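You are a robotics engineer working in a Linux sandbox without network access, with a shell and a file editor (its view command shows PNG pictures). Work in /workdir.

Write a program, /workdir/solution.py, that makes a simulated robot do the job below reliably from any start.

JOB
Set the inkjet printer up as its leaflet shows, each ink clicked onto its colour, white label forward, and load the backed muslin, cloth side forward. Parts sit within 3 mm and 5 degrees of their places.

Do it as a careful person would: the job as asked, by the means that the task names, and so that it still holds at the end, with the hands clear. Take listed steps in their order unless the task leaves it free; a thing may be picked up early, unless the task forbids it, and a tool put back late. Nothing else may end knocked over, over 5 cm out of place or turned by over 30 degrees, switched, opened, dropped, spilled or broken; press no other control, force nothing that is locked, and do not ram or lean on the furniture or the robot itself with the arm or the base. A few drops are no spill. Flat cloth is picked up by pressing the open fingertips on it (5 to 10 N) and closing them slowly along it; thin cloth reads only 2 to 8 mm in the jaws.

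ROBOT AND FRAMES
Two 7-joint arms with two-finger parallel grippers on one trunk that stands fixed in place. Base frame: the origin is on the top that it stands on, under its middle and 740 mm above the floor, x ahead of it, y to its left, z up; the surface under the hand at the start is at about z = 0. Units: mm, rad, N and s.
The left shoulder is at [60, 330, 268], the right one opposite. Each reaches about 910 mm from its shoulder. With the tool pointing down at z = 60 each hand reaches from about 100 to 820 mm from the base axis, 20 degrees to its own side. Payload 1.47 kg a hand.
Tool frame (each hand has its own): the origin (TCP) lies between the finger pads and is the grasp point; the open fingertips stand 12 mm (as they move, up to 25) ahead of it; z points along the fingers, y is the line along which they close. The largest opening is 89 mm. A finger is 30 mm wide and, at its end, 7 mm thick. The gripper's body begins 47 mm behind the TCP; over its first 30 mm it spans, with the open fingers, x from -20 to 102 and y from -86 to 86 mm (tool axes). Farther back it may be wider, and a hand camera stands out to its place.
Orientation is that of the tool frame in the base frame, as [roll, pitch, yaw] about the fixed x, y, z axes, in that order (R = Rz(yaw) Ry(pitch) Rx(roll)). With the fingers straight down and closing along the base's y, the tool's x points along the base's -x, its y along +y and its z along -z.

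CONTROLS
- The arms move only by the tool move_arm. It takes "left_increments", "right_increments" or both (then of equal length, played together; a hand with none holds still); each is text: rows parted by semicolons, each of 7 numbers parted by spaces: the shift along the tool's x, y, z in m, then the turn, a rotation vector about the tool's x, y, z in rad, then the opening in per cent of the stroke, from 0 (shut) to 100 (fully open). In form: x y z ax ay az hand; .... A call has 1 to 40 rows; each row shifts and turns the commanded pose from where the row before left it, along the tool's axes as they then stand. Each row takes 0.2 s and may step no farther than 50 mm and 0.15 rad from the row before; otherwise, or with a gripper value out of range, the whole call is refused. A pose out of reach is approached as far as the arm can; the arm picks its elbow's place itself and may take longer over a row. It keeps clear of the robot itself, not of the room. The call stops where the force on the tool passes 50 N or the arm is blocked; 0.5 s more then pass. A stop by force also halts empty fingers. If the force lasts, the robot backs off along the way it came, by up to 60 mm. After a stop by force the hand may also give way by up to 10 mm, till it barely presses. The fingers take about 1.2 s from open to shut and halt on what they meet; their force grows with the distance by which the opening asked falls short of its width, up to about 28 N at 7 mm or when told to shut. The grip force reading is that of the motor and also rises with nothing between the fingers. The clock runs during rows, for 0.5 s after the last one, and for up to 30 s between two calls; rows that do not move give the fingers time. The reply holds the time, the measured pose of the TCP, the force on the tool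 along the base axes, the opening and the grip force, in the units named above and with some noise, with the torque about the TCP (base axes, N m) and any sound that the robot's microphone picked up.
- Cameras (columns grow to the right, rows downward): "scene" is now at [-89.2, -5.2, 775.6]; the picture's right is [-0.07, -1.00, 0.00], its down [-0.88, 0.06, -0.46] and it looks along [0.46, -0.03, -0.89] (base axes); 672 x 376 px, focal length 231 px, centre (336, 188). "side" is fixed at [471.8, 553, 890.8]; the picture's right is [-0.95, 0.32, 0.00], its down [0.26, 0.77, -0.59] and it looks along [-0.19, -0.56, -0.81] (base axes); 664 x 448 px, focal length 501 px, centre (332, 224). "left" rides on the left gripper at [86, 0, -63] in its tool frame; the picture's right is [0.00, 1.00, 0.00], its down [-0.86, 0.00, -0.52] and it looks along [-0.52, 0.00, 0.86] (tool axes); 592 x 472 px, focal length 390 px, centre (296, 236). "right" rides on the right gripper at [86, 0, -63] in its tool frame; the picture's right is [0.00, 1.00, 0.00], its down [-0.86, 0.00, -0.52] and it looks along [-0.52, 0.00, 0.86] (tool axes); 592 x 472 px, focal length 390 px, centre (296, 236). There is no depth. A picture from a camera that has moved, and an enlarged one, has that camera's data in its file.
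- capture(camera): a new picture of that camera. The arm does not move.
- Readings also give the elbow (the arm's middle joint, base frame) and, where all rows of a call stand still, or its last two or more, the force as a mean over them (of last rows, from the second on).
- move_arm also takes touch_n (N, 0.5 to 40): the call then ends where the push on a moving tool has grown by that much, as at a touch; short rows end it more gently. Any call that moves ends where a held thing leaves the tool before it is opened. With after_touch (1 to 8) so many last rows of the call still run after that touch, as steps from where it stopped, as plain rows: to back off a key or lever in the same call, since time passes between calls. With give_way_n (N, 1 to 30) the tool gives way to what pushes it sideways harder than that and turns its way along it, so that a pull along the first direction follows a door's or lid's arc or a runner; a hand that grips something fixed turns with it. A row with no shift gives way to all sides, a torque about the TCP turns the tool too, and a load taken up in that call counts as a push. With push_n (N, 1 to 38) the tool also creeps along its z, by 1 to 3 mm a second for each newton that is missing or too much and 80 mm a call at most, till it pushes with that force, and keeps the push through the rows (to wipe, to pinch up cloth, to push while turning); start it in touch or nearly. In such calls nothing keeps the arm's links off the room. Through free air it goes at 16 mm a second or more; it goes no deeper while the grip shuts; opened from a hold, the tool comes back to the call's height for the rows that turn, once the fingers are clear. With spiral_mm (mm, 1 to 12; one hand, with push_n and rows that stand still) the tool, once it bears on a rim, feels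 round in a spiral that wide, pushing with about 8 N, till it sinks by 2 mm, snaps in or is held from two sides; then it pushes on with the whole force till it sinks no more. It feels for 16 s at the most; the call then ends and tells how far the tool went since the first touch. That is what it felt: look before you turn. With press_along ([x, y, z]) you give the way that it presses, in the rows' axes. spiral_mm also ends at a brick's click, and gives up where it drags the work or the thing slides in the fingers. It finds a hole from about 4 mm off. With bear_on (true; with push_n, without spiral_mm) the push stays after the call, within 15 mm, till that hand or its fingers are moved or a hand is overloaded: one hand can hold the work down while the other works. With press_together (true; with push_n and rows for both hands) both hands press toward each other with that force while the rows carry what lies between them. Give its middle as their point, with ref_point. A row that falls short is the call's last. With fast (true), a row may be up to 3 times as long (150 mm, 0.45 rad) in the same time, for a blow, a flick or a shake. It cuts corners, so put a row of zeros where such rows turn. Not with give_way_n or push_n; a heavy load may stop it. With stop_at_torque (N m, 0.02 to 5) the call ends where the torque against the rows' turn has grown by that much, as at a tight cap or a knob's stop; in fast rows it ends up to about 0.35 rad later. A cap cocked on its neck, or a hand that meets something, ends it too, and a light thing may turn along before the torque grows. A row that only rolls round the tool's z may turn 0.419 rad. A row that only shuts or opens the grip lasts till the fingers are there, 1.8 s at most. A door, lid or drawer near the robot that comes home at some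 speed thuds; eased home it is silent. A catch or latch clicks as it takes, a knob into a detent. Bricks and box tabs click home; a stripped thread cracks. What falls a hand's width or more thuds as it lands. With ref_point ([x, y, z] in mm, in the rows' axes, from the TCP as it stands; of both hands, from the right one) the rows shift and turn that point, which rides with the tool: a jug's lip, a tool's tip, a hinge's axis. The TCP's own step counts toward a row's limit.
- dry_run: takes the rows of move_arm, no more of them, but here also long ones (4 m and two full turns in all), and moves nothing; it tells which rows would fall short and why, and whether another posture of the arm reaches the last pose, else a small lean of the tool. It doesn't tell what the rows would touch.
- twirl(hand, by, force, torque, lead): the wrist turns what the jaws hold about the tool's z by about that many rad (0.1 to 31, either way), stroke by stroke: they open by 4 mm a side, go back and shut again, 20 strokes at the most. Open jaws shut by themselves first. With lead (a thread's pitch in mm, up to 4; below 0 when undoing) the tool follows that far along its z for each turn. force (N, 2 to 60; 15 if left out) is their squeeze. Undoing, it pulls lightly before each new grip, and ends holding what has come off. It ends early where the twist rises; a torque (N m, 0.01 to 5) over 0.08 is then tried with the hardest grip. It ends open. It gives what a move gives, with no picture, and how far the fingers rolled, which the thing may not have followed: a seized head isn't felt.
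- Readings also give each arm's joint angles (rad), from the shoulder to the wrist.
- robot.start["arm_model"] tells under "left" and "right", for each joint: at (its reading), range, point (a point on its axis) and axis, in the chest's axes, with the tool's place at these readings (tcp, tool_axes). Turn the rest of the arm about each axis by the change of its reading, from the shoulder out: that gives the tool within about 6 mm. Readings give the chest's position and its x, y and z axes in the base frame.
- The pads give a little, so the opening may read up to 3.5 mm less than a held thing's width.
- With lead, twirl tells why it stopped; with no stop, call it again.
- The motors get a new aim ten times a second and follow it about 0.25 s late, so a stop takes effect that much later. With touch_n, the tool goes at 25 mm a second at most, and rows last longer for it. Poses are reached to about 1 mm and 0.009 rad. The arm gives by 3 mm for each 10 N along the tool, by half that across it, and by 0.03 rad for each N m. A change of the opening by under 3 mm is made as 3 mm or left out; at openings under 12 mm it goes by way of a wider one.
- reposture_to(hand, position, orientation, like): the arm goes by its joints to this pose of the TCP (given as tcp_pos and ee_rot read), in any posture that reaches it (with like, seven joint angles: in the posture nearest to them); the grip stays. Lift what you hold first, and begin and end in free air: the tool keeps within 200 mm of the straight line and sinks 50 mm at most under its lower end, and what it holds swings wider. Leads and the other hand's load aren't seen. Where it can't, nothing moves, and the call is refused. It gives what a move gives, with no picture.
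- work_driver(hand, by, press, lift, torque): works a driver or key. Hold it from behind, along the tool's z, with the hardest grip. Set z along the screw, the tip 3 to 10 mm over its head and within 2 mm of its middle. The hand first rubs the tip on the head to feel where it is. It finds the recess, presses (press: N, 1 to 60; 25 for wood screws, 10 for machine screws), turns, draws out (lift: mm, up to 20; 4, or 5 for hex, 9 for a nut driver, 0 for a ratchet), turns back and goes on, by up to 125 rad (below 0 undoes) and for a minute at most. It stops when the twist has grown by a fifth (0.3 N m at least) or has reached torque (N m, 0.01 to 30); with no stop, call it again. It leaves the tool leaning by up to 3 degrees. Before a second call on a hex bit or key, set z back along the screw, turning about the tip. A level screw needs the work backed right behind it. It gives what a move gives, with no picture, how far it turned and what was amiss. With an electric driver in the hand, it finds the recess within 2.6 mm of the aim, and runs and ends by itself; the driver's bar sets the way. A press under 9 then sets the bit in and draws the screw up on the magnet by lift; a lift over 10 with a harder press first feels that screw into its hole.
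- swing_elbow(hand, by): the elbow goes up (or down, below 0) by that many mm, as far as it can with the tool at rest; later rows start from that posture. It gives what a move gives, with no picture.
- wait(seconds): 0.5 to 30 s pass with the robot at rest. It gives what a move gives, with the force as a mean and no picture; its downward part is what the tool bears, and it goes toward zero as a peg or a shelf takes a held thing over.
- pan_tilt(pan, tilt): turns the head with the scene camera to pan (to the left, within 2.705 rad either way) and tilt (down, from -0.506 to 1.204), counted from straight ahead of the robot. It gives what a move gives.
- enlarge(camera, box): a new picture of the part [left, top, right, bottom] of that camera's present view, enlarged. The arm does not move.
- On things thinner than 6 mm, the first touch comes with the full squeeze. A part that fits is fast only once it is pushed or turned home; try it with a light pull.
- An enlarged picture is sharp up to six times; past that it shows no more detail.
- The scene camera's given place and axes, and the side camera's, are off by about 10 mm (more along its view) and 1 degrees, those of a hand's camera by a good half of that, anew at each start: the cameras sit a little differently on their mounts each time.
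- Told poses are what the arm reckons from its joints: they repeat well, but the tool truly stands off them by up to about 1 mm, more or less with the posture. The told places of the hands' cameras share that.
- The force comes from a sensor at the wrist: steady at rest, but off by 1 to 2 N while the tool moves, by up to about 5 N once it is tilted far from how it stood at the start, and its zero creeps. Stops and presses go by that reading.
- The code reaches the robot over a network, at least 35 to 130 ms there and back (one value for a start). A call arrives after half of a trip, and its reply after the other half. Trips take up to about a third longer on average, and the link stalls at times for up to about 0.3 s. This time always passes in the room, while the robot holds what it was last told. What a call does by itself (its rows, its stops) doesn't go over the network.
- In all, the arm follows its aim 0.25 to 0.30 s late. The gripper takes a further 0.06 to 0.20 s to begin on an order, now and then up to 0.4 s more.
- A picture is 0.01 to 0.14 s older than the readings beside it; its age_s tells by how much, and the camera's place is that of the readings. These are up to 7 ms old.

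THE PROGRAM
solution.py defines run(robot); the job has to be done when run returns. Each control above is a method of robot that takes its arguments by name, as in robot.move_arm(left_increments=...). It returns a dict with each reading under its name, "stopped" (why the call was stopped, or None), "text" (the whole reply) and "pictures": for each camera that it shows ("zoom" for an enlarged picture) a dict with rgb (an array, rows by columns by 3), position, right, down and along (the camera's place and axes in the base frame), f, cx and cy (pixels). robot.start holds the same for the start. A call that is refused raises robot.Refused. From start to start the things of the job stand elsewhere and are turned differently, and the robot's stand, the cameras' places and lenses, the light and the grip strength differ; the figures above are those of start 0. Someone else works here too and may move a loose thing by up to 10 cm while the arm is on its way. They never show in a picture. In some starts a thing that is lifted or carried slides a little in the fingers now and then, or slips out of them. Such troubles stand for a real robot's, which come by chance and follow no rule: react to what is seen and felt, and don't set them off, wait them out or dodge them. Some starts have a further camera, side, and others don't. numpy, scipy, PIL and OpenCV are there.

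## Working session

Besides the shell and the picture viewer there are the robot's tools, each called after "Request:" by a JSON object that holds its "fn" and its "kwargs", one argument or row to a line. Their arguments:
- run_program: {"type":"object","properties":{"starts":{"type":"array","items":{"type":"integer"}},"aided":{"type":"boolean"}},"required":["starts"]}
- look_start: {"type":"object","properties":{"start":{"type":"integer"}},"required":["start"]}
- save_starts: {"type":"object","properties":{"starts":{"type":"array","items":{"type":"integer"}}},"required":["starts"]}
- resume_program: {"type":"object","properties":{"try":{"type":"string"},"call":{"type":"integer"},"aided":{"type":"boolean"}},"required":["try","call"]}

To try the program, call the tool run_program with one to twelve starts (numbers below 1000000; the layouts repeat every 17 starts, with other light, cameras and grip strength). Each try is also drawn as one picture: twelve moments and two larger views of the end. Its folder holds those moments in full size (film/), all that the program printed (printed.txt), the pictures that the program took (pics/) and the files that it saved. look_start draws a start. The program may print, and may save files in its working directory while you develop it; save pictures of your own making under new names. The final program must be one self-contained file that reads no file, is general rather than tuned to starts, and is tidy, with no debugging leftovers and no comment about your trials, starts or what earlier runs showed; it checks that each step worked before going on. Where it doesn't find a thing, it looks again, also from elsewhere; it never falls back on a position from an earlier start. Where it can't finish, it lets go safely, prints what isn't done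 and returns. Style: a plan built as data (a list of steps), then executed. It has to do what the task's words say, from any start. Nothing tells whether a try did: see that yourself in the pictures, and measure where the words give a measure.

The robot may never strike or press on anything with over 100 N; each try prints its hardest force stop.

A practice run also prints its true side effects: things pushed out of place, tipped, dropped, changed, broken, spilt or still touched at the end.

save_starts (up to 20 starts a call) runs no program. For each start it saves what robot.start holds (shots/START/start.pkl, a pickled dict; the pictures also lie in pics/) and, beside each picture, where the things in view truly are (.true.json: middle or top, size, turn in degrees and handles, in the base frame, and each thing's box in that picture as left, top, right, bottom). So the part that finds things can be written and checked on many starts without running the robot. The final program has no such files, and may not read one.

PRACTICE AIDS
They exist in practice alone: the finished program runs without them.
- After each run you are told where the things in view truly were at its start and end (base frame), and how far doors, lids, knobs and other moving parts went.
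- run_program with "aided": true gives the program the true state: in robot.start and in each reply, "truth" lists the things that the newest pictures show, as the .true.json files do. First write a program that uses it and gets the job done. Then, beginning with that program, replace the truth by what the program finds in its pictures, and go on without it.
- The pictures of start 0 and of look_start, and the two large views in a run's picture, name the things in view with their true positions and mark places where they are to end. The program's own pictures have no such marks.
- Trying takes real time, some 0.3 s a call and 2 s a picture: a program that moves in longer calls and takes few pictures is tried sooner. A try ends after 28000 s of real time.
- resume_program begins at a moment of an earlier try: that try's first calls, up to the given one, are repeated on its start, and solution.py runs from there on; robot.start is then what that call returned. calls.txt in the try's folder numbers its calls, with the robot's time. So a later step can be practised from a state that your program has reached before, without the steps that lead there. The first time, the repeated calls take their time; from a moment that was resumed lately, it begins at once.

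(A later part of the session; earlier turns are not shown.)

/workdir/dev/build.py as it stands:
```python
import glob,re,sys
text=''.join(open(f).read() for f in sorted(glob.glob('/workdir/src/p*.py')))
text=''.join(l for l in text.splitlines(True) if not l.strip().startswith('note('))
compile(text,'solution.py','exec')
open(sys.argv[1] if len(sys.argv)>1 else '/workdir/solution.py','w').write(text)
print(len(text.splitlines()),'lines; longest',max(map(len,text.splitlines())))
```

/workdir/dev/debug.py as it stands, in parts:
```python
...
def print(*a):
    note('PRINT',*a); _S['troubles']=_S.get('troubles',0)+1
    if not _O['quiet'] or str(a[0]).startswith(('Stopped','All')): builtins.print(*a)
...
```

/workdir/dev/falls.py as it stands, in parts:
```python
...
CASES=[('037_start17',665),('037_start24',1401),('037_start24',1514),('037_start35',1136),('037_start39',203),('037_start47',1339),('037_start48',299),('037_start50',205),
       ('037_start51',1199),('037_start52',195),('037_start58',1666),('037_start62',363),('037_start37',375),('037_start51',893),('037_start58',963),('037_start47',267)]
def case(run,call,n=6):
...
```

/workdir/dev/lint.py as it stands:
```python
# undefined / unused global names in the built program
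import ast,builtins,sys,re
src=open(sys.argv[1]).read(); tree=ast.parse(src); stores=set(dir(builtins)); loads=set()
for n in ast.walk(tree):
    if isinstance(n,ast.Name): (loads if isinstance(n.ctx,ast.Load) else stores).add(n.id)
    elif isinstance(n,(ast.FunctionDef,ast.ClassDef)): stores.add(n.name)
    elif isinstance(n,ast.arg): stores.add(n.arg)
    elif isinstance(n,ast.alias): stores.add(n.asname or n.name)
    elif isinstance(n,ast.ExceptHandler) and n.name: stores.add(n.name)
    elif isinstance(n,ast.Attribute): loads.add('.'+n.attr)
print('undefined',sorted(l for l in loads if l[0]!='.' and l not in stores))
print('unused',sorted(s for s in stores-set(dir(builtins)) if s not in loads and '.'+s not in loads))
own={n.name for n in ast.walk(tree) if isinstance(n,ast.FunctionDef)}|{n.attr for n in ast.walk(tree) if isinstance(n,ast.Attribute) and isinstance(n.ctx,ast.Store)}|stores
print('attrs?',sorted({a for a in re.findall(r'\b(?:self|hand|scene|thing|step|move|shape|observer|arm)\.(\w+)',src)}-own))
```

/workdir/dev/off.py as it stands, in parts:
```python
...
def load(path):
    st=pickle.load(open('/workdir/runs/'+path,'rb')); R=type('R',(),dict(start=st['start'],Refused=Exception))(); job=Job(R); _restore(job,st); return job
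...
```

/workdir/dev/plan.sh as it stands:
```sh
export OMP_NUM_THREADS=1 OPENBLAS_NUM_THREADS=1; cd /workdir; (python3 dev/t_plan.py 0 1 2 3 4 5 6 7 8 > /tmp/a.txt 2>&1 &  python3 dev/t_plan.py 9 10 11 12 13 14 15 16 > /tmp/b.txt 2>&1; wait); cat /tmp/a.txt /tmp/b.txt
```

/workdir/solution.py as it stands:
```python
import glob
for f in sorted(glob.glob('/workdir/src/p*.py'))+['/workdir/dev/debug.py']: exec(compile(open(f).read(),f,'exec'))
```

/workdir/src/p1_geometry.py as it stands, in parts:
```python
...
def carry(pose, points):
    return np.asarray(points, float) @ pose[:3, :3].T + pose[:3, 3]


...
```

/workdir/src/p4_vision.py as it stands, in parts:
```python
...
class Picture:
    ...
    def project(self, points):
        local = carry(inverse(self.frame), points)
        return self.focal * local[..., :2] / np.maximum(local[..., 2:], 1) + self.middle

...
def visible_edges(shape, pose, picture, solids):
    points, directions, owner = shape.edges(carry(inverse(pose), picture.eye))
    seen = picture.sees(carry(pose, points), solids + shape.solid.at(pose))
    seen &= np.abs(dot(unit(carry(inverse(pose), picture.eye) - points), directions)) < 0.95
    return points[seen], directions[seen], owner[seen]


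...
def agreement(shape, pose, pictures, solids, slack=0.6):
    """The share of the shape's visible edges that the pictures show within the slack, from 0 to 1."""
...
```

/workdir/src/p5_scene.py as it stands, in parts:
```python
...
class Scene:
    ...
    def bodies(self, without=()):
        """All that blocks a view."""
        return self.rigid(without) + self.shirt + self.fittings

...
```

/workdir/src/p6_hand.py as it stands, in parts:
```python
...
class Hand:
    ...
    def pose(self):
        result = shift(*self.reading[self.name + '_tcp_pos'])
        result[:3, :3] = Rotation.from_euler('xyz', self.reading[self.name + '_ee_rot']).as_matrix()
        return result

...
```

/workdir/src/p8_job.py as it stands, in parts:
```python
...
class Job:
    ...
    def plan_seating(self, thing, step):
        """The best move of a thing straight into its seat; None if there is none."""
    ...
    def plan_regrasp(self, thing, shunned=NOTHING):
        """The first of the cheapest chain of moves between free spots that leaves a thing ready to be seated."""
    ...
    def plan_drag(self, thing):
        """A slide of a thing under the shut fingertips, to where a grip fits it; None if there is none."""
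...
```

```bash
cd /workdir && sed -n 271,520p src/p8*
```

```text
        """Where a picture shows the printer, or where it is thought to be if too little of it is in view."""
        printer = self.scene.printer
        bodies = self.scene.bodies([printer])
        pose = fit(PRINTER, printer.pose, [picture], bodies, spread, reaches=(3.5, 2, 1.5, 1))
        score = agreement(PRINTER, pose, [picture], bodies)
        note('host', printer, pose, score, picture, untwist(inverse(printer.pose) @ pose), len(visible_edges(PRINTER, pose, picture, bodies)[0]))
        if score < GONE and len(visible_edges(PRINTER, pose, picture, bodies)[0]) > 60:
            raise Trouble('the printer is no longer where it was')
        return pose if score > SEEN else printer.pose

    def check_seats(self, picture):
        """Bring the poses of the printer and of what sits in it into line with the camera that guides a part in."""
        self.scene.printer.pose = self.see_printer(picture, (1.5, 1.5, 1e-3, 1e-5, 1e-5, 0.0075))
        for thing in (thing for thing in self.scene.things if thing.seat is not None):
            thing.pose = self.scene.printer.pose @ thing.seat
            if thing.shape is HEAD:
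                bodies = self.scene.bodies([thing])
                pose = fit(HEAD, thing.pose, [picture], bodies, (0.3, 0.3, 1e-3, 1e-5, 1e-5, 0.0015), reaches=(1.1, 1.5, 1))
                thing.pose = pose if agreement(HEAD, pose, [picture], bodies) > SEEN else thing.pose

    def second_look(self, hand):
        """A picture of what a hand holds from the other hand, placed by where it shows the printer."""
        pose, printer = hand.held.pose, self.scene.printer
        broad = pose[:3, np.ptp(hand.held.shape.corners, axis=0).argmin()]
        outline, screens = carry(pose, hand.held.shape.corners), hand.boxes() + self.scene.bodies([hand.held])
        picture = hand.other.look(pose[:3, 3] - [0, 0, 30], 330, (40, 55, 70), lambda eye: 2 * abs(unit(eye - pose[:3, 3]) @ broad)
                                  - 4 * screens.hide(outline, eye).mean())
        hand.other.park()
        if not picture:
            return []
        shown = self.see_printer(picture, (2, 2, 0.7, 0.002, 0.002, 0.006))
        picture.told = printer.pose @ inverse(shown) @ picture.told
        return [picture]

    def set_down(self, hand, goal, anyhow=False):
        """Stand the held thing on a free spot, or anyhow on whatever it meets there, and let go of it."""
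        hand.hover(goal @ inverse(hand.hold))
        self.check_hold(hand, [hand.snap()])
        tool = goal @ inverse(hand.hold)
        hand.align(shift(z=HOVER) @ tool)
        if not hand.feel_to(shift(z=8) @ tool, step=4.0):
            hand.feel_to(shift(z=-1) @ tool, 4.0, 1.0)
        note('down', hand.held, hand.held.pose, hand.pose[2, 3] - tool[2, 3])
        if hand.pose[2, 3] - tool[2, 3] > 5 and not anyhow:
            hand.rise()
            raise Trouble('the spot was not free')
        hand.let_go()
        hand.rise()

    def insert(self, hand, step, end):
        """Lower the held thing into its seat. Where it lands on a rim, feel beside that, then look again."""
        def tool(offset=(0, 0), lean=np.eye(4)):
            beside = shift(*np.multiply(offset, step.play), step.drop)
            return self.host(step).pose @ shift(*step.seat) @ beside @ lean @ end @ inverse(hand.hold)

        def look(twice):
            picture = hand.snap()
            self.check_seats(picture)
            self.check_hold(hand, [picture] + (self.second_look(hand) if twice else []))

        def probe(offset):
            hand.align(shift(z=clear) @ tool(offset))
            hand.feel_to(tool(offset), 4.0, 1.0)
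            note('insert', offset, hand.pose[2, 3] - tool()[2, 3], untwist(inverse(self.seats(step)[0]) @ hand.held.pose), hand.reading[hand.name + '_contact_force'])
            return hand.pose[2, 3] - tool()[2, 3]

        clear = step.depth - step.drop + 4
        hand.hover(tool())
        for attempt in range(3):
            twice = step.second_eye or attempt > 0
            look(twice)
            hand.align(shift(z=HOVER) @ tool())
            if hand.feel_to(shift(z=clear + 3) @ tool(), step=4.0):
                hand.rise()
                self.doubt_all()
                raise Trouble(f'something is in the way of the {step.name}')
            if not twice:
                look(twice)
            untried, heights, best = list(itertools.product(range(-2, 3), repeat=2)), {}, (0, 0)
            while len(heights) < 5 + 4 * attempt and heights.get(best, math.inf) > step.slack:
                offset = min(untried, key=lambda offset: math.dist(offset, best) + 0.01 * abs(offset[1]))
                untried.remove(offset)
                heights[offset] = probe(offset)
                best = offset if heights[offset] < heights[best] - 1 or heights[offset] <= step.slack else best
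            if step.ink and heights[best] < 3.5:
                if best != offset:
                    probe(best)
                hand.feel_to(shift(z=-15) @ hand.pose, 32.0, 1.0)
                heights[best] = hand.pose[2, 3] - tool()[2, 3] + step.slack + (1 if attempt == 0 else -0.5)
                note('wedge', hand.pose[2, 3] - tool()[2, 3], hand.reading[hand.name + '_contact_force'], hand.reading['stopped'])
            if heights[best] <= step.slack:
                if step.lean is not None:
                    hand.align(shift(z=3) @ tool(best, step.lean))
                    hand.feel_to(shift(z=-2.5) @ tool(best, step.lean), 3.0, 1.0)
                    note('lean', untwist(inverse(self.seats(step)[0]) @ hand.held.pose), hand.reading[hand.name + '_contact_force'], hand.reading['stopped'])
                hand.let_go()
                hand.rise()
                return
            hand.glide(shift(z=clear + 3) @ tool(best), 5.0)
            hand.glide(shift(z=HOVER) @ tool(), 15.0)
        raise Trouble(f'the {step.name} does not go into its seat')

    def click(self, hand, thing, step):
        """Press a cartridge home with the shut fingertips, and feel how high it then stands."""
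        seat = self.seats(step)[0]
        grips = pinch((0, 0, 20), 'x', 0)
        top = seat @ grips[self._costs(hand, thing, [shift(z=4) @ seat], grips).argmin()].pose
        if apart(hand.pose, top)[1] > 20 or apart(hand.pose, top)[0] > 100:
            hand.other.park()
            hand.hover(top)
        hand.open_to(0)
        hand.align(shift(z=22) @ top)
        for presses in range(3):
            hand.feel_to(shift(z=-4) @ top, 4.0, 1.0)
            height = hand.pose[2, 3] - top[2, 3]
            note('top', height, hand.reading[hand.name + '_contact_force'])
            if presses == 2 or not 2.2 < height < 14.5:
                break
            hand.feel_to(shift(z=-24) @ top, 33.0 + 7 * presses, 1.0, give_way_n=1)
            note('push', hand.pose[2, 3] - top[2, 3], hand.reading[hand.name + '_contact_force'])
            hand.glide(shift(z=16) @ top)
        hand.rise()
        thing.pose, thing.inspected, thing.clicked = shift(z=max(height, 0)) @ seat, False, abs(height) < 2.2

    def misplacement(self, thing, step):
        """How far a thing is from its seat: across, upward and in degrees."""
        seat = min(self.seats(step), key=lambda seat: apart(seat, thing.pose)[1])
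        offset = thing.pose[:3, 3] - seat[:3, 3]
        return np.linalg.norm(offset[:2]), offset[2], apart(seat, thing.pose)[1]

    def free(self, thing):
        """Slide a thing that no grip fits into the open, or else move its nearest loose neighbour away."""
        move = self.vetted(self.plan_drag, thing)
        if move:
            return self.drag(thing, move)
        others = [other for other in self.loose if other is not thing and other.pose is not None]
        for other in sorted(others, key=lambda other: thing.solid.clearance(other.solid, 80)):
            move = thing.solid.clearance(other.solid, 80) < 60 and self.vetted(self.plan_regrasp, other, thing.solid.grown(50))
            if move:
                return self.shift_over(other, move)
        self.doubt_all()
        raise Trouble(f'no grip fits the {thing.name} where it lies')

    def advance(self, step):
        """Bring a step nearer its end by one move; tell whether its thing is seen to sit in its seat."""
        thing = self.choose(step)
        across, upward, degrees = self.misplacement(thing, step)
        note('advance', step.name, thing.tint, across, upward, degrees)
        if across < step.tolerance[0] and degrees < step.tolerance[1] and thing.oriented:
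            if thing.clicked or (upward < 2.8 and not step.ink):
                seat = min(self.seats(step), key=lambda seat: apart(seat, thing.pose)[1])
                thing.pose, thing.seat = seat, inverse(self.scene.printer.pose) @ seat
                return True
            if step.ink and upward < 15 and step not in self.pressed:
                self.pressed.add(step)
                self.click(self.observer.hands_for(thing.pose[:3, 3])[0], thing, step)
                return False
        self.pressed.discard(step)
        space = Boxes(step.shape.solid.frames @ shift(z=20), step.shape.solid.halves + [0, 0, 20]).at(self.seats(step)[0])
        intruders = [other for other in self.loose if other is not thing and other.pose is not None and other.solid.clearance(space) < 1]
        thing = intruders[0] if intruders else thing
        move = (thing.oriented or not thing.shape.sides) and not intruders and self.vetted(self.plan_seating, thing, step)
        if move:
            self.pick(thing, move)
            with self.trying(move.hand, move.goal @ move.grip.pose):
                self.insert(move.hand, step, step.ends[np.argmin([apart(seat, move.goal)[1] for seat in self.seats(step)])])
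            if step.ink:
                self.click(move.hand, thing, step)
            return False
        move = self.vetted(self.plan_regrasp, thing)
        if not move:
            raise Blocked(thing)
        slide = move.cost > DEAR_COST and self.vetted(self.plan_drag, thing)
        if slide and slide.cost < move.cost:
            self.drag(thing, slide)
        else:
            self.shift_over(thing, move)
        return False

    def put_away(self):
        """Set down whatever a hand still holds, where it came from or else on a free spot."""
        for hand in (hand for hand in self.hands.values() if hand.held):
            thing, grip = hand.held, Grip(inverse(hand.hold), hand.grip.width)
            goals = self._rests(hand, thing, [levelled(thing.pose) * [1, 1, 1, 0] + np.diag([0, 0, 0, 1])])
            goals = [goals[k] for k in np.argsort(self._costs(hand, thing, goals, [grip], RELEASE)[:, 0])[:2]]
            for attempt, goal in enumerate([hand.source, *goals, hand.source]):
                if hand.held:
                    with contextlib.suppress(Trouble):
                        self.set_down(hand, goal, anyhow=attempt > 1)

    def work_through(self, steps):
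        """Do steps of one number: first those whose things stand upright, last those whose things lie wedged."""
        moves, blocked = dict.fromkeys(steps, 0), 0
        with contextlib.suppress(Trouble):
            steps = sorted(steps, key=lambda step: self.choose(step).pose[2, 2] < 0.9)
        while steps:
            step = steps[0]
            moves[step] += 1
            if moves[step] > 18:
                raise Trouble(f'the {step.name} could not be put in its seat')
            try:
                try:
                    if self.advance(step):
                        self.undone.remove(steps.pop(0))
                    blocked = 0
                except Blocked as block:
                    blocked += 1
                    if blocked < len(steps):
                        steps.append(steps.pop(0))
                    else:
                        self.free(*block.args)
            except Trouble as trouble:
                print(f'{step.name}: {trouble}')
                moves[step] += 5 * isinstance(trouble, Lost)
                self.withdraw()
                if any(hand.held for hand in self.hands.values()):
                    raise
                self.observer.review(self.scene.printer.pose[:3, 3])

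    def withdraw(self):
        """Empty both hands and take them out of the way."""
        self.put_away()
        for hand in 2 * list(self.hands.values()):
            with contextlib.suppress(Trouble):
                hand.park()


def run(robot):
    job = Job(robot)
    try:
        job.observer.explore()
        for _, steps in itertools.groupby(PLAN, key=lambda step: step.number):
            job.work_through(list(steps))
    except Trouble as trouble:
        print(f'Stopped: {trouble}')
    job.withdraw()
    print('Not done: ' + ', '.join(step.name for step in job.undone) if job.undone else 'All steps are done.')
```

```bash
cd /workdir && cat dev/t_plan.py && cat dev/debug.py && cat dev/off.py && cat dev/falls.py && cat dev/sum.sh && ls dev
```

```text
exec(open('/workdir/dev/off.py').read())
sys.path.insert(0,'/workdir/dev'); from lay import truth
def build(k,var=0):
    start=pickle.load(open(f'/workdir/shots/{k}/start.pkl','rb')); job=Job(type('R',(),dict(start=start,Refused=Exception))()); T=truth(k); sc=job.scene
    P=lambda n:shift(*T[n]['centre'])@turn('z',T[n].get('yaw',0))
    sc.printer.pose=upright(P('inkjet printer'),0)
    names=['feed roller','waste ink pad','print head']+[i+' ink cartridge' for i in INKS]+['printer cover','sheet support','backed muslin sheet']
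    for t,n in zip(sc.things,names):
        t.true=n
        if n not in T: continue
        t.pose=P(n); t.oriented=t.inspected=True
        if T[n].get('tilt',0)>45: t.pose=t.pose@turn('z',90*(var%4))@turn('y',90)
    def tray(n,sh):
        c=[upright(P(n),0)@e@shift(0,-sh.on_tray[1],0) for e in EITHER_END]; return Thing('tray',TRAY,min(c,key=lambda p:p[0,3]))
    sc.trays=[tray('feed roller',ROLLER),tray('sheet support' if 'sheet support' in T else 'backed muslin sheet',SUPPORT if 'sheet support' in T else SHEET)]
    x,y=sc.trays[0].pose[:2,3]
    sc.keep_out=Boxes.spanning((150, 900, -1300, y - 430, 0, 900), (-500, 900, -1300, y - 390, 0, 250),(-500, 900, -1300, y - 520, 0, 900))+Boxes.spanning((0, 200, -280, 280, 0, 320)).at(shift(x + 135, y) @ turn('y', 30))
    sc.map_holders()
    S=load(first_state('027_start33')); S.scene.fittings=NOTHING
    if not os.path.exists('/tmp/shirt.pkl'): S.scene.map_shirt(survey_pics(S,'027_start33')); pickle.dump((S.scene.shirt.frames,S.scene.shirt.halves),open('/tmp/shirt.pkl','wb'))
    sc.shirt=Boxes(*pickle.load(open('/tmp/shirt.pkl','rb'))).at(shift(*(np.array([x,y])-(335,-330))))
    return job
if __name__=='__main__':
  for k in map(int,sys.argv[1:]):
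    job=build(k,k); out=f'{k}: '; t0=time.time(); todo=[(t,s) for t,s in zip(job.scene.things,PLAN) if t.pose is not None]; fails=0
    while todo and fails<8:
        t,s=todo.pop(0); o=''
        for n in range(5):
            m=job.plan_seating(t,s)
            if m: o+=f'{m.hand.name[0].upper()}{m.cost:.0f}'; break
            m=job.plan_regrasp(t)
            d=(not m or m.cost>DEAR_COST) and job.plan_drag(t)
            if d and (not m or d.cost<m.cost): m=d; o+='drag'
            if not m: o+='X'; break
            o+=f'{m.hand.name[0]}{m.cost:.0f}>'; t.pose=m.goal
        out+=f'{s.name[:4]}:{o} '
        if o.endswith('X') and s.ink and fails<7: fails+=1; todo.insert(sum(bool(q[1].ink) for q in todo),(t,s)); fails+=2*(not todo[0][1].ink or todo[0][0] is t)
        else: t.pose=job.seats(s)[0]; t.seat=np.eye(4)
    print(out,f'{time.time()-t0:.0f}s',flush=True)
# development wrapper: logs notes, saves overlays and snapshots; executed after the sources
import pickle,os,time,builtins,traceback
np.set_printoptions(suppress=True,precision=2,linewidth=200)
_moves=open('moves.txt','w',buffering=1); _log=open('log.txt','w',buffering=1); _S=dict(calls=0,t=0,truth={},n=0,job=None,snap=0)
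def _fmt(a):
    if isinstance(a,Thing): return a.name
    if isinstance(a,(float,np.floating)): return f'{a:.2f}'
    if isinstance(a,np.ndarray) and a.shape==(4,4):
        return f"({a[0,3]:.1f},{a[1,3]:.1f},{a[2,3]:.1f}|{math.degrees(math.atan2(a[1,0],a[0,0])):.0f}/{math.degrees(math.acos(np.clip(a[2,2],-1,1))):.0f})"
    if isinstance(a,np.ndarray) and a.shape==(6,): return '[%.1f %.1f %.1f|%.1f %.1f %.1f]'%(*a[:3],*np.degrees(a[3:]))
    return ' '.join(str(a).split())
def note(*a):
    out=[]
    for x in a:
        if isinstance(x,Picture):
            _S['n']+=1; im=(255*(x.rgb[...,::-1]/255.)**.7).astype(np.uint8).copy(); th,P=a[1],a[2]
            for u in x.project(carry(P,visible_edges(th.outline,P,x,_S['job'].scene.bodies([th]))[0])): cv2.circle(im,tuple(int(round(v*16)) for v in u),16,(0,255,0),-1,cv2.LINE_AA,4)
            cv2.imwrite(f"o{_S['n']:03d}.jpg",im); out.append(f"o{_S['n']}")
        else: out.append(_fmt(x))
    if len(a)>2 and isinstance(a[1],Thing) and _S['truth']:
        c=min(_S['truth'].values(),key=lambda t:np.linalg.norm(a[2][:3,3]-t['centre'])); out.append(f"~{c['name'][:6]}{_fmt(a[2][:3,3]-c['centre'])}")
    _log.write(f"{_S['calls']} {_S['t']:.0f}s "+' '.join(out)+'\n')
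_O=dict(cpu=700,troubles=8,only=range(9),quiet=True); _O.update(eval(open('/workdir/dev/opts.txt').read()))
def print(*a):
    note('PRINT',*a); _S['troubles']=_S.get('troubles',0)+1
    if not _O['quiet'] or str(a[0]).startswith(('Stopped','All')): builtins.print(*a)
class _Proxy:
    def __init__(s,r): s._r=r; s.start=r.start; s.Refused=r.Refused
    def __getattr__(s,n):
        f=getattr(s._r,n)
        def g(**k):
            _S['calls']+=1
            try: o=f(**k)
            except s.Refused as e: _S['calls']-=1; note('REFUSED',n,str(e)[:200]); raise
            _S['t']=o.get('time_s',_S['t'])
            h=k.get('hand') or next((x for x in HANDS if x+'_increments' in k),None)
            if h and h+'_tcp_pos' in o:
                rows=np.array([[float(v) for v in q.split()] for q in k[h+'_increments'].split(';')]) if h+'_increments' in k else None
                what=f"{len(rows)}r {(rows[:,:3].sum(0)*1000).round(1)} {rows[:,3:6].sum(0).round(2)} g{rows[-1,6]:.0f}" if rows is not None else np.round(k.get('position',0),1)
                _moves.write(' '.join(f"{_S['calls']} {n[:4]} {h[0]} {what} {[(a,b) for a,b in k.items() if a.endswith('_n')] or ''} -> {o[h+'_tcp_pos']} {o[h+'_ee_rot']} F{o[h+'_contact_force']} gap{o[h+'_finger_gap']} q{np.round(o[h+'_joint angles'],2)} {str(o.get('stopped') or '')[:60]}".split())+'\n')
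            for t in o.get('truth') or []: _S['truth'][t['name']]=t
            if o.get('stopped') and 'touch_n' not in k or o.get('heard'): note('EVENT',n,o.get('stopped'),o.get('heard'))
            return o
        return g
_run=run; _Job=Job
class Job(_Job):
    def __init__(s,robot): _Job.__init__(s,robot); _S['job']=s
    def advance(s,step):
        st=dict(things=[dict(t.__dict__,shape=None) for t in s.scene.things],printer=s.scene.printer.pose,trays=[t.pose for t in s.scene.trays],
                keep=(s.scene.keep_out.frames,s.scene.keep_out.halves),fit=(s.scene.fittings.frames,s.scene.fittings.halves),shirt=(s.scene.shirt.frames,s.scene.shirt.halves),undone=[p.name for p in s.undone],
                cams={n:(h.camera.seat,h.camera.offset,h.opening) for n,h in s.hands.items()},start=_S['start'])
        pickle.dump(st,open(f"state{_S['calls']}.pkl",'wb')); note('STATE',step.name)
        if time.process_time()>_O['cpu'] or _S.get('troubles',0)>_O['troubles']: raise KeyboardInterrupt('dev limit')
        return _Job.advance(s,step)
    def work_through(s,steps):
        if steps[0].number in _O['only']: _Job.work_through(s,steps)
_K=os.getcwd().split('start')[-1].split('_')[0]; _DROPS=dict(_O.get('drops',{}).get(int(_K) if _K.isdigit() else -1,{})); _swing0=Hand._swing
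def _swing1(s,a,b):
    if s.held and s.held.name in _DROPS and np.abs(b-a)[:4].max()>0.15:
        f=_DROPS.pop(s.held.name); _swing0(s,a,a+f*(b-a)); t,s.held=s.held,None; note('DROP',t,t.pose); s.open_to(s.grip.width+14); s.stay(3); s.open_to(0); t.lose(); t.fallen=True; raise Trouble(f'the {t.name} was dropped on purpose')
    _swing0(s,a,b)
Hand._swing=_swing1
def _restore(job,st):
    for t,d in zip(job.scene.things,st['things']): 
        t.__dict__.update(d,shape=t.shape)
        if d.get('former') and t.pose is None: t.fallen=True
        if d.get('seated') and t.seat is None:
            p=min((p for p in PLAN if p.shape is t.shape),key=lambda p:apart(st['printer']@shift(*(p.seat if not p.ink else np.add(p.seat,(-35,-36,48)))),t.pose)[0])
            t.seat=min((shift(*(p.seat if not p.ink else np.add(p.seat,(-35,-36,48))))@e for e in p.ends),key=lambda s:apart(st['printer']@s,t.pose)[1])
    sc=job.scene; sc.printer.pose=st['printer']; sc.trays=[Thing('tray',TRAY,p) for p in sorted(st['trays'],key=lambda p:p[1,3])]; sc.shirt=Boxes(*st['shirt']) if 'shirt' in st else NOTHING; sc.keep_out=Boxes(*st['keep']); sc.fittings=Boxes(*st['fit'])
    job.undone=[p for p in PLAN if p.name in st['undone']]
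    for n,h in job.hands.items(): h.camera.seat,h.camera.offset,h.opening=st['cams'][n]
def run(robot):
    r=_Proxy(robot); t0=time.process_time()
    try:
        if 'arm_model' in robot.start and robot.start['time_s']<1:
            _S['start']={k:v for k,v in robot.start.items() if k!='pictures'}; _S['start']['pictures']={h:dict(robot.start['pictures'][h],rgb=np.zeros((472,592,3),np.uint8)[:,:,:0]) for h in HANDS}
            _run(r)
        else:
            K=os.getcwd().split('start')[-1].split('_')[0]; path=[p for p in open('/workdir/dev/resume.txt').read().split() if f'start{K}' in p][-1]
            st=pickle.load(open(path,'rb')); _S['start']=st['start']; _S['calls']=int(path.split('state')[-1][:-4]); r.start=st['start']; job=Job(r); _restore(job,st)
            for h in job.hands.values(): h.reading=robot.start
            if os.path.exists('/workdir/dev/hook.py'): exec(compile(open("/workdir/dev/hook.py").read(),"hook","exec"),dict(globals(),job=job,robot=r))
            try:
                for _,steps in itertools.groupby(list(job.undone),key=lambda step:step.number): job.work_through(list(steps))
            except Trouble as e: print('Stopped:',e)
            job.withdraw(); print('undone',[p.name for p in job.undone])
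    except KeyboardInterrupt: note('DEV LIMIT'); builtins.print('dev limit')
    except Exception: note('CRASH'); _log.write(traceback.format_exc()); builtins.print('CRASH',traceback.format_exc()[-300:])
    note('END cpu',time.process_time()-t0,'MB',__import__('resource').getrusage(0).ru_maxrss//1024)
# offline job from a state pickle
exec(open('/workdir/dev/lib.py').read())
def note(*a): pass
src=open('/workdir/dev/debug.py').read(); exec(src[src.index('def _restore'):src.index('def run(robot)')])
def load(path):
    st=pickle.load(open('/workdir/runs/'+path,'rb')); R=type('R',(),dict(start=st['start'],Refused=Exception))(); job=Job(R); _restore(job,st); return job
def near(job,x,y): return min((t for t in job.scene.things if t.pose is not None),key=lambda t:np.hypot(t.pose[0,3]-x,t.pose[1,3]-y))
import json
from PIL import Image
def pic(job,run,name,hand=None):
    b=f'/workdir/runs/{run}/pics/{name}'; d=json.load(open(b+'.json')); d['rgb']=np.array(Image.open(b+'.png').convert('RGB'))
    hand=hand or name.split('_')[1]; p=Picture(d,job.hands[hand].camera,NOTHING); p.raw=d['rgb']; return p
def picname(run,call):
    calls=[int(l.split()[0]) for l in open(f'/workdir/runs/{run}/calls.txt') if 'capture' in l or 'enlarge' in l]
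    names=sorted((n[:-4] for n in os.listdir(f'/workdir/runs/{run}/pics') if n.endswith('.png') and not n.startswith('000')),key=lambda n:int(n.split('_')[0]))
    return names[calls.index(call)]
def first_state(run): return sorted(glob.glob(f'/workdir/runs/{run}/state*.pkl'),key=lambda s:int(s.split('state')[-1][:-4]))[0].split('runs/')[1]
def survey_pics(job,run,upto=None):
    d=f'/workdir/runs/{run}/pics/'; names=sorted((n[:-4] for n in os.listdir(d) if n.endswith('t.png') and not n.startswith('000')),key=lambda n:int(n.split('_')[0]))
    calls=[int(l.split()[0]) for l in open(f'/workdir/runs/{run}/calls.txt') if 'capture' in l]
    upto=upto or int(next(l for l in open(f'/workdir/runs/{run}/log.txt') if 'spotted' in l).split()[0]); out=[]
    for n,c in zip(names,calls):
        if c<=upto:
            p=pic(job,run,n); h=job.hands[n.split('_')[1]]; palm=palm_boxes(FULL_GAP)
            p.screens=(finger_boxes(FULL_GAP).grown(.8)+Boxes(palm.frames[:-1],palm.halves[:-1])).at(p.told@inverse(h.camera.seat))+h.arm.column+h.other.arm.column; p.name=n; out.append(p)
    return out
exec(open('/workdir/dev/off.py').read())
CASES=[('037_start17',665),('037_start24',1401),('037_start24',1514),('037_start35',1136),('037_start39',203),('037_start47',1339),('037_start48',299),('037_start50',205),
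       ('037_start51',1199),('037_start52',195),('037_start58',1666),('037_start62',363),('037_start37',375),('037_start51',893),('037_start58',963),('037_start47',267)]
def case(run,call,n=6):
    st=min(c for c in (int(s.split('state')[-1][:-4]) for s in glob.glob(f'/workdir/runs/{run}/state*.pkl')) if c>call)
    job=load(f'{run}/state{st}.pkl'); thing=next(t for t in job.scene.things if t.pose is None and t.fallen)
    calls=[int(l.split()[0]) for l in open(f'/workdir/runs/{run}/calls.txt') if 'capture' in l]
    pics=[]
    for c in [c for c in calls if c>call][:n]:
        name=picname(run,c); p=pic(job,run,name); h=job.hands[name.split('_')[1]]; palm=palm_boxes(FULL_GAP)
        p.screens=(finger_boxes(FULL_GAP).grown(.8)+Boxes(palm.frames[:-1],palm.halves[:-1])).at(p.told@inverse(h.camera.seat))+h.arm.column+h.other.arm.column; pics.append(p)
    return job,thing,pics
# usage: sum.sh dir pattern-start n
grep -v " view \|marks\|inspected\|STATE\| host \| second " $1/log.txt | sed -n "/$2/,\$p" | sed 's/ink cartridge/ink/; s/  */ /g; s/EVENT move_arm//; s/the commanded pose is now the measured one//; s/ [0-9]*s / /; s/\[\([^]]*\)\] \[[-0-9., ]*\]$/[\1]/' | cut -c1-${4:-120} | head -$3
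__pycache__
both.sh
build.py
cal.pkl
col.pkl
collect.py
debug.py
ed.py
falls.py
holds.py
hook_fake.txt
lay.py
lg.sh
lib.py
lint.py
m1.pkl
m1.py
m2.pkl
m2.py
m3.pkl
m3.py
m4.py
m5.py
mos.py
o.py
off.py
opts.txt
plan.sh
resume.txt
stub.py
sum.sh
t1.py
t10.py
t11.py
t12.py
t2.py
t3.py
t4.py
t5.py
t6.py
t7.py
t8.py
t9.py
t_arm.py
t_det.py
t_dim.py
t_park.py
t_plan.py
t_pr.py
t_pr2.py
t_sc.py
t_sh.py
t_shirt.py
t_tray.py
tools.py
x0.py
x1.py
```

```bash
cd /workdir && python3 dev/build.py /tmp/s.py && python3 dev/lint.py /tmp/s.py; time sh dev/plan.sh
```

```text
2154 lines; longest 141
undefined []
unused ['_', '__add__', '__init__', '__post_init__', 'run']
attrs? []
Traceback (most recent call last):
  File "/workdir/dev/t_plan.py", line 25, in <module>
    job=build(k,k); out=f'{k}: '; t0=time.time(); todo=[(t,s) for t,s in zip(job.scene.things,PLAN) if t.pose is not None]; fails=0
  File "/workdir/dev/t_plan.py", line 15, in build
    sc.trays=[tray('feed roller',ROLLER),tray('sheet support' if 'sheet support' in T else 'backed muslin sheet',SUPPORT if 'sheet support' in T else SHEET)]
              ~~~~^^^^^^^^^^^^^^^^^^^^^^
  File "/workdir/dev/t_plan.py", line 14, in tray
    c=[upright(P(n),0)@e@shift(0,-sh.on_tray[1],0) for e in EITHER_END]; return Thing('tray',TRAY,min(c,key=lambda p:p[0,3]))
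                                  ~~~~~~~~~~^^^
IndexError: list index out of range
Traceback (most recent call last):
  File "/workdir/dev/t_plan.py", line 25, in <module>
    job=build(k,k); out=f'{k}: '; t0=time.time(); todo=[(t,s) for t,s in zip(job.scene.things,PLAN) if t.pose is not None]; fails=0
  File "/workdir/dev/t_plan.py", line 15, in build
    sc.trays=[tray('feed roller',ROLLER),tray('sheet support' if 'sheet support' in T else 'backed muslin sheet',SUPPORT if 'sheet support' in T else SHEET)]
              ~~~~^^^^^^^^^^^^^^^^^^^^^^
  File "/workdir/dev/t_plan.py", line 14, in tray
    c=[upright(P(n),0)@e@shift(0,-sh.on_tray[1],0) for e in EITHER_END]; return Thing('tray',TRAY,min(c,key=lambda p:p[0,3]))
                                  ~~~~~~~~~~^^^
IndexError: list index out of range
real	0m1.689s
user	0m3.013s
sys	0m0.089s
```

```bash
cd /workdir && sed -i 's/shift(0,-sh.on_tray\[1\],0)/shift(0,-sh.on_tray[0][1],0)/' dev/t_plan.py && time sh dev/plan.sh
```

```text
0: feed:R3 wast:r4>R1 prin:L1 blac:L0 grey:L0 blue:r5>L0 pink:r14>r5>L0 yell:R1 red :r10>r6>L0 cove:R0 shee:L1 musl:R0  20s
1: feed:R3 wast:L0 prin:R1 blac:R0 grey:l9>r12>r9>L1 blue:R0 pink:r9>r5>R0 yell:r5>R0 red :r9>r5>R0 cove:L0 shee:L1 musl:L0  27s
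2: feed:R3 wast:R0 prin:L1 blac:L0 grey:r14>r6>R1 blue:L0 pink:R2 yell:r10>r5>R0 red :r9>r5>L0 cove:R0 shee:L1 musl:L0  23s
3: feed:L3 wast:L0 prin:R1 blac:R0 grey:r5>R1 blue:r9>R0 pink:r7>R0 yell:dragl2>r9>r6>R0 red :r5>R0 cove:L0 shee:L1 musl:L0  23s
4: feed:R3 wast:R0 prin:L1 blac:r11>r7>R1 grey:r9>R1 blue:L0 pink:r6>R1 yell:r10>r6>R0 red :r7>R1 cove:R0 shee:L1 musl:L0  20s
5: feed:L3 wast:L1 prin:L1 blac:r8>r5>L0 grey:L4 blue:r9>r5>L0 pink:r6>L0 yell:r9>r5>L0 red :r10>r5>R0 cove:R0 shee:L1 musl:L0  27s
6: feed:R3 wast:R2 prin:R2 blac:r3>L0 grey:r4>L0 blue:r9>r5>R1 pink:r7>R1 yell:r5>R1 red :r9>r6>R2 cove:L0 shee:R1 musl:R0  22s
7: feed:R3 wast:L2 prin:R3 blac:r7>L0 grey:r10>r5>L0 blue:L0 pink:r5>L0 yell:r8>r5>R0 red :l11>r5>R0 cove:L1 shee:L1 musl:L0  24s
8: feed:L3 wast:L0 prin:R1 blac:R0 grey:l9>l5>R0 blue:L1 pink:r11>r7>R0 yell:r11>L0 red :r10>r5>R0 cove:R0 shee:L1 musl:L0  23s
9: feed:R3 wast:L0 prin:L1 blac:L0 grey:r10>r5>L0 blue:r6>L0 pink:r12>r5>L0 yell:r6>L0 red :r6>L0 cove:R1 shee:L1 musl:L0  17s
10: feed:L3 wast:R1 prin:L1 blac:L0 grey:r13>L0 blue:L0 pink:r10>r6>L0 yell:r11>r7>L0 red :l13>r12>r7>L0 cove:R0 shee:L1 musl:L0  35s
11: feed:L3 wast:R5 prin:L1 blac:l7>l4>R0 grey:r7>L0 blue:r7>L0 yell:dragl4>l9>l4>L0 red :r10>r6>L0 cove:R0 shee:L1 musl:L0  25s
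12: feed:R3 wast:L0 prin:L1 blac:L0 grey:r17>r8>R0 blue:L0 pink:r12>r6>R1 yell:r7>L0 red :r10>r5>R0 cove:R0 shee:L1 musl:R0  25s
13: feed:R3 wast:R1 prin:R1 blac:r9>r5>L0 grey:r9>r5>R0 blue:r9>r6>R0 pink:r6>R0 yell:r10>r6>R0 red :r11>r6>R0 cove:R0 shee:L1 musl:R0  38s
14: feed:R3 wast:R0 prin:L1 blac:L0 grey:r10>R0 blue:r6>R0 pink:r10>r6>R2 yell:r6>R1 red :r17>r6>L0 cove:R0 shee:L1 musl:L0  23s
15: feed:R3 wast:R1 prin:L1 blac:L0 grey:r4>R1 blue:r12>r7>L0 pink:r13>r6>R0 yell:r12>r7>L0 red :dragr3>r10>r7>L0 cove:R0 shee:L1 musl:L0  39s
16: feed:R3 wast:R0 prin:L1 blac:r9>r6>R0 grey:r17>r7>R0 blue:L0 pink:r5>R0 yell:r11>r6>R0 red :r5>L0 cove:R0 shee:L1 musl:L0  26s
real	3m48.229s
user	7m11.331s
sys	0m3.826s
```

```bash
cd /workdir && cat > dev/t_fall.py <<'E'
exec(open('/workdir/dev/falls.py').read())
F=pickle.load(open('/tmp/found.pkl','rb'))
for run,call in CASES[int(sys.argv[1])::2]:
    if (run,call) not in F: print(run,call,'none'); continue
    job,t,_=case(run,call,0); t.pose=F[run,call]; t.inspected=True; t.oriented=True
    if isinstance(t.pose,tuple): t.pose=t.pose[-1]
    s=next(s for s in job.undone if s.shape is t.shape); t0=time.time(); o=''
    head=f'{run} {call} {t.name} z{t.pose[2,3]:.0f} up{t.pose[2,:3].round(2)}: '
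    for n in range(5):
        m=job.plan_seating(t,s)
        if m: o+=f'{m.hand.name[0].upper()}{m.cost:.0f}{"m"*m.grip.makeshift}'; break
        m=job.plan_regrasp(t)
        d=(not m or m.cost>DEAR_COST) and job.plan_drag(t)
        if d and (not m or d.cost<m.cost): m=d; o+='drag'
        if not m: o+='X'; break
        o+=f'{m.hand.name[0]}{m.cost:.0f}{"m"*m.grip.makeshift}>'; t.pose=m.goal
    print(head,o,f'{time.time()-t0:.0f}s',flush=True)
E
export OMP_NUM_THREADS=1 OPENBLAS_NUM_THREADS=1; (python3 dev/t_fall.py 0 > /tmp/a.txt 2>&1 & python3 dev/t_fall.py 1 > /tmp/b.txt 2>&1; wait); cat /tmp/a.txt /tmp/b.txt
```

```text
037_start17 665 ink cartridge z77 up[ 0.83 -0.55 -0.11]:  r30m>r6>R0 7s
037_start24 1514 ink cartridge z54 up[-0.58  0.01  0.81]:  r22m>R0 9s
037_start39 203 feed roller z14 up[ 0. -0.  1.]:  X 0s
037_start48 299 print head z97 up[ 0.23 -0.05  0.97]:  L1 0s
037_start51 1199 cover z104 up[-0. -0.  1.]:  R0 0s
037_start58 1666 muslin sheet z17 up[-0.   -0.98  0.21]:  X 0s
037_start37 375 print head z107 up[-0.  0.  1.]:  R1 0s
037_start58 963 ink cartridge z27 up[ 0. -1.  0.]:  r4>R0 1s
037_start24 1401 ink cartridge z13 up[ 1.  0. -0.]:  r6>R0 1s
037_start35 1136 cover z59 up[-0.    0.68  0.73]:  L1 0s
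037_start47 1339 muslin sheet z54 up[-0.   -0.69  0.72]:  X 0s
037_start50 205 feed roller z105 up[-0. -0.  1.]:  L3 0s
037_start52 195 feed roller z19 up[-0.1   0.02  1.  ]:  L6 0s
037_start62 363 print head z98 up[ 0.23 -0.01  0.97]:  R1 0s
037_start51 893 ink cartridge z26 up[-0. -0.  1.]:  L0 0s
037_start47 267 waste pad z118 up[ 0. -0.  1.]:  L0 0s
```

```bash
cd /workdir && cat > /tmp/v.py <<'E'
exec(open('/workdir/dev/falls.py').read())
F=pickle.load(open('/tmp/found.pkl','rb')); ims=[]
for run,call in [('037_start39',203),('037_start58',1666),('037_start47',1339)]:
    job,t,pics=case(run,call,6); t.pose=F[run,call]
    print(run,t.pose.round(2), 'printer',job.scene.printer.pose[:3,3].round(0))
    sc=[agreement(t.outline,t.pose,[p],job.scene.bodies([t]))*len(visible_edges(t.outline,t.pose,p,job.scene.bodies([t]))[0]) for p in pics]
    for k in np.argsort(sc)[::-1][:2]:
        p=pics[k]; im=(255*(p.rgb[...,::-1]/255.)**.7).astype(np.uint8).copy()
        for u in p.project(carry(t.pose,visible_edges(t.outline,t.pose,p,job.scene.bodies([t]))[0])): cv2.circle(im,tuple(int(round(v*16)) for v in u),16,(0,255,0),-1,cv2.LINE_AA,4)
        ims.append(im)
cv2.imwrite('/workdir/view/m.png',np.vstack([np.hstack(ims[0::2]),np.hstack(ims[1::2])]))
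E
python3 /tmp/v.py
```

```text
037_start39 [[  -0.96   -0.27   -0.    394.77]
 [   0.27   -0.96    0.   -118.13]
 [   0.     -0.      1.     14.  ]
 [   0.      0.      0.      1.  ]] printer [306.  48.   0.]
037_start58 [[ -0.    -0.21  -0.98 491.12]
 [  1.    -0.    -0.   420.61]
 [ -0.    -0.98   0.21  16.84]
 [  0.     0.     0.     1.  ]] printer [311. 149.   0.]
037_start47 [[  -0.08   -0.72   -0.69  425.71]
 [   1.     -0.06   -0.05 -101.74]
 [  -0.     -0.69    0.72   53.76]
 [   0.      0.      0.      1.  ]] printer [285. -76.   0.]
```

View /workdir/view/m.png

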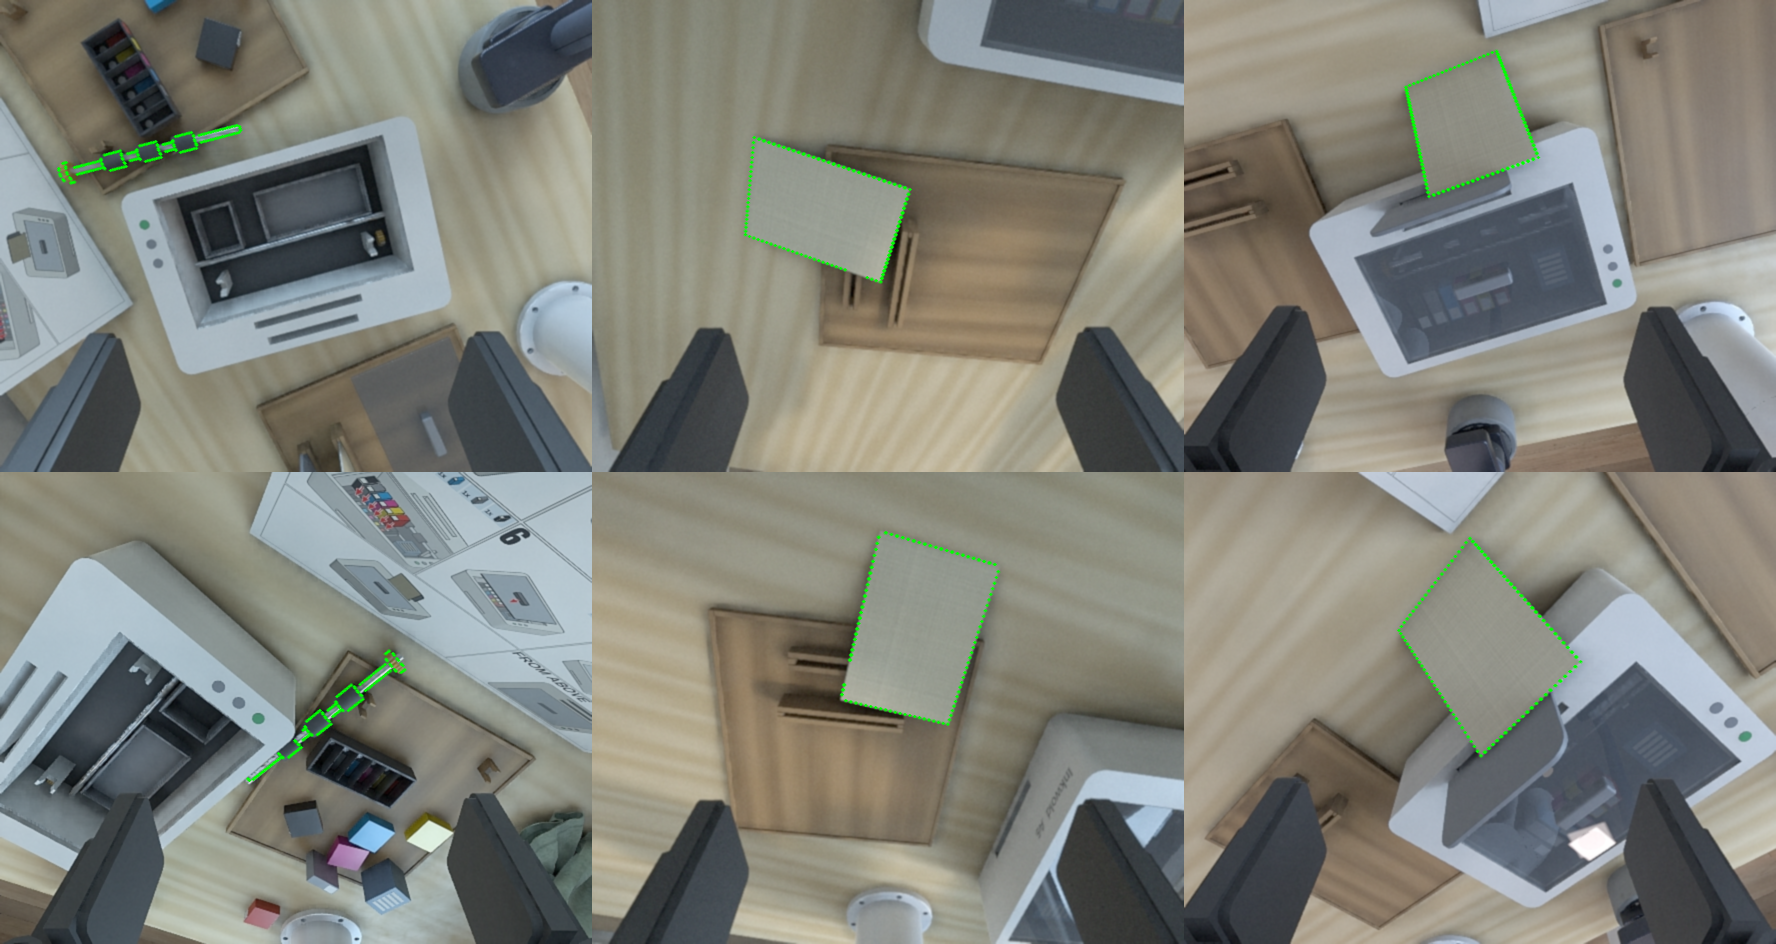

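```bash
cd /workdir && echo "dict(cpu=1500,troubles=25)" > dev/opts.txt && cat > dev/build_debug.py <<'E'
import glob
text=''.join(open(f).read() for f in sorted(glob.glob('/workdir/src/p*.py')))+open('/workdir/dev/debug.py').read()
text=text.replace("eval(open('/workdir/dev/opts.txt').read())",open('/workdir/dev/opts.txt').read().strip())
compile(text,'solution.py','exec'); open('/workdir/solution.py','w').write(text)
E
python3 dev/build_debug.py
```

```text
(no output)
```

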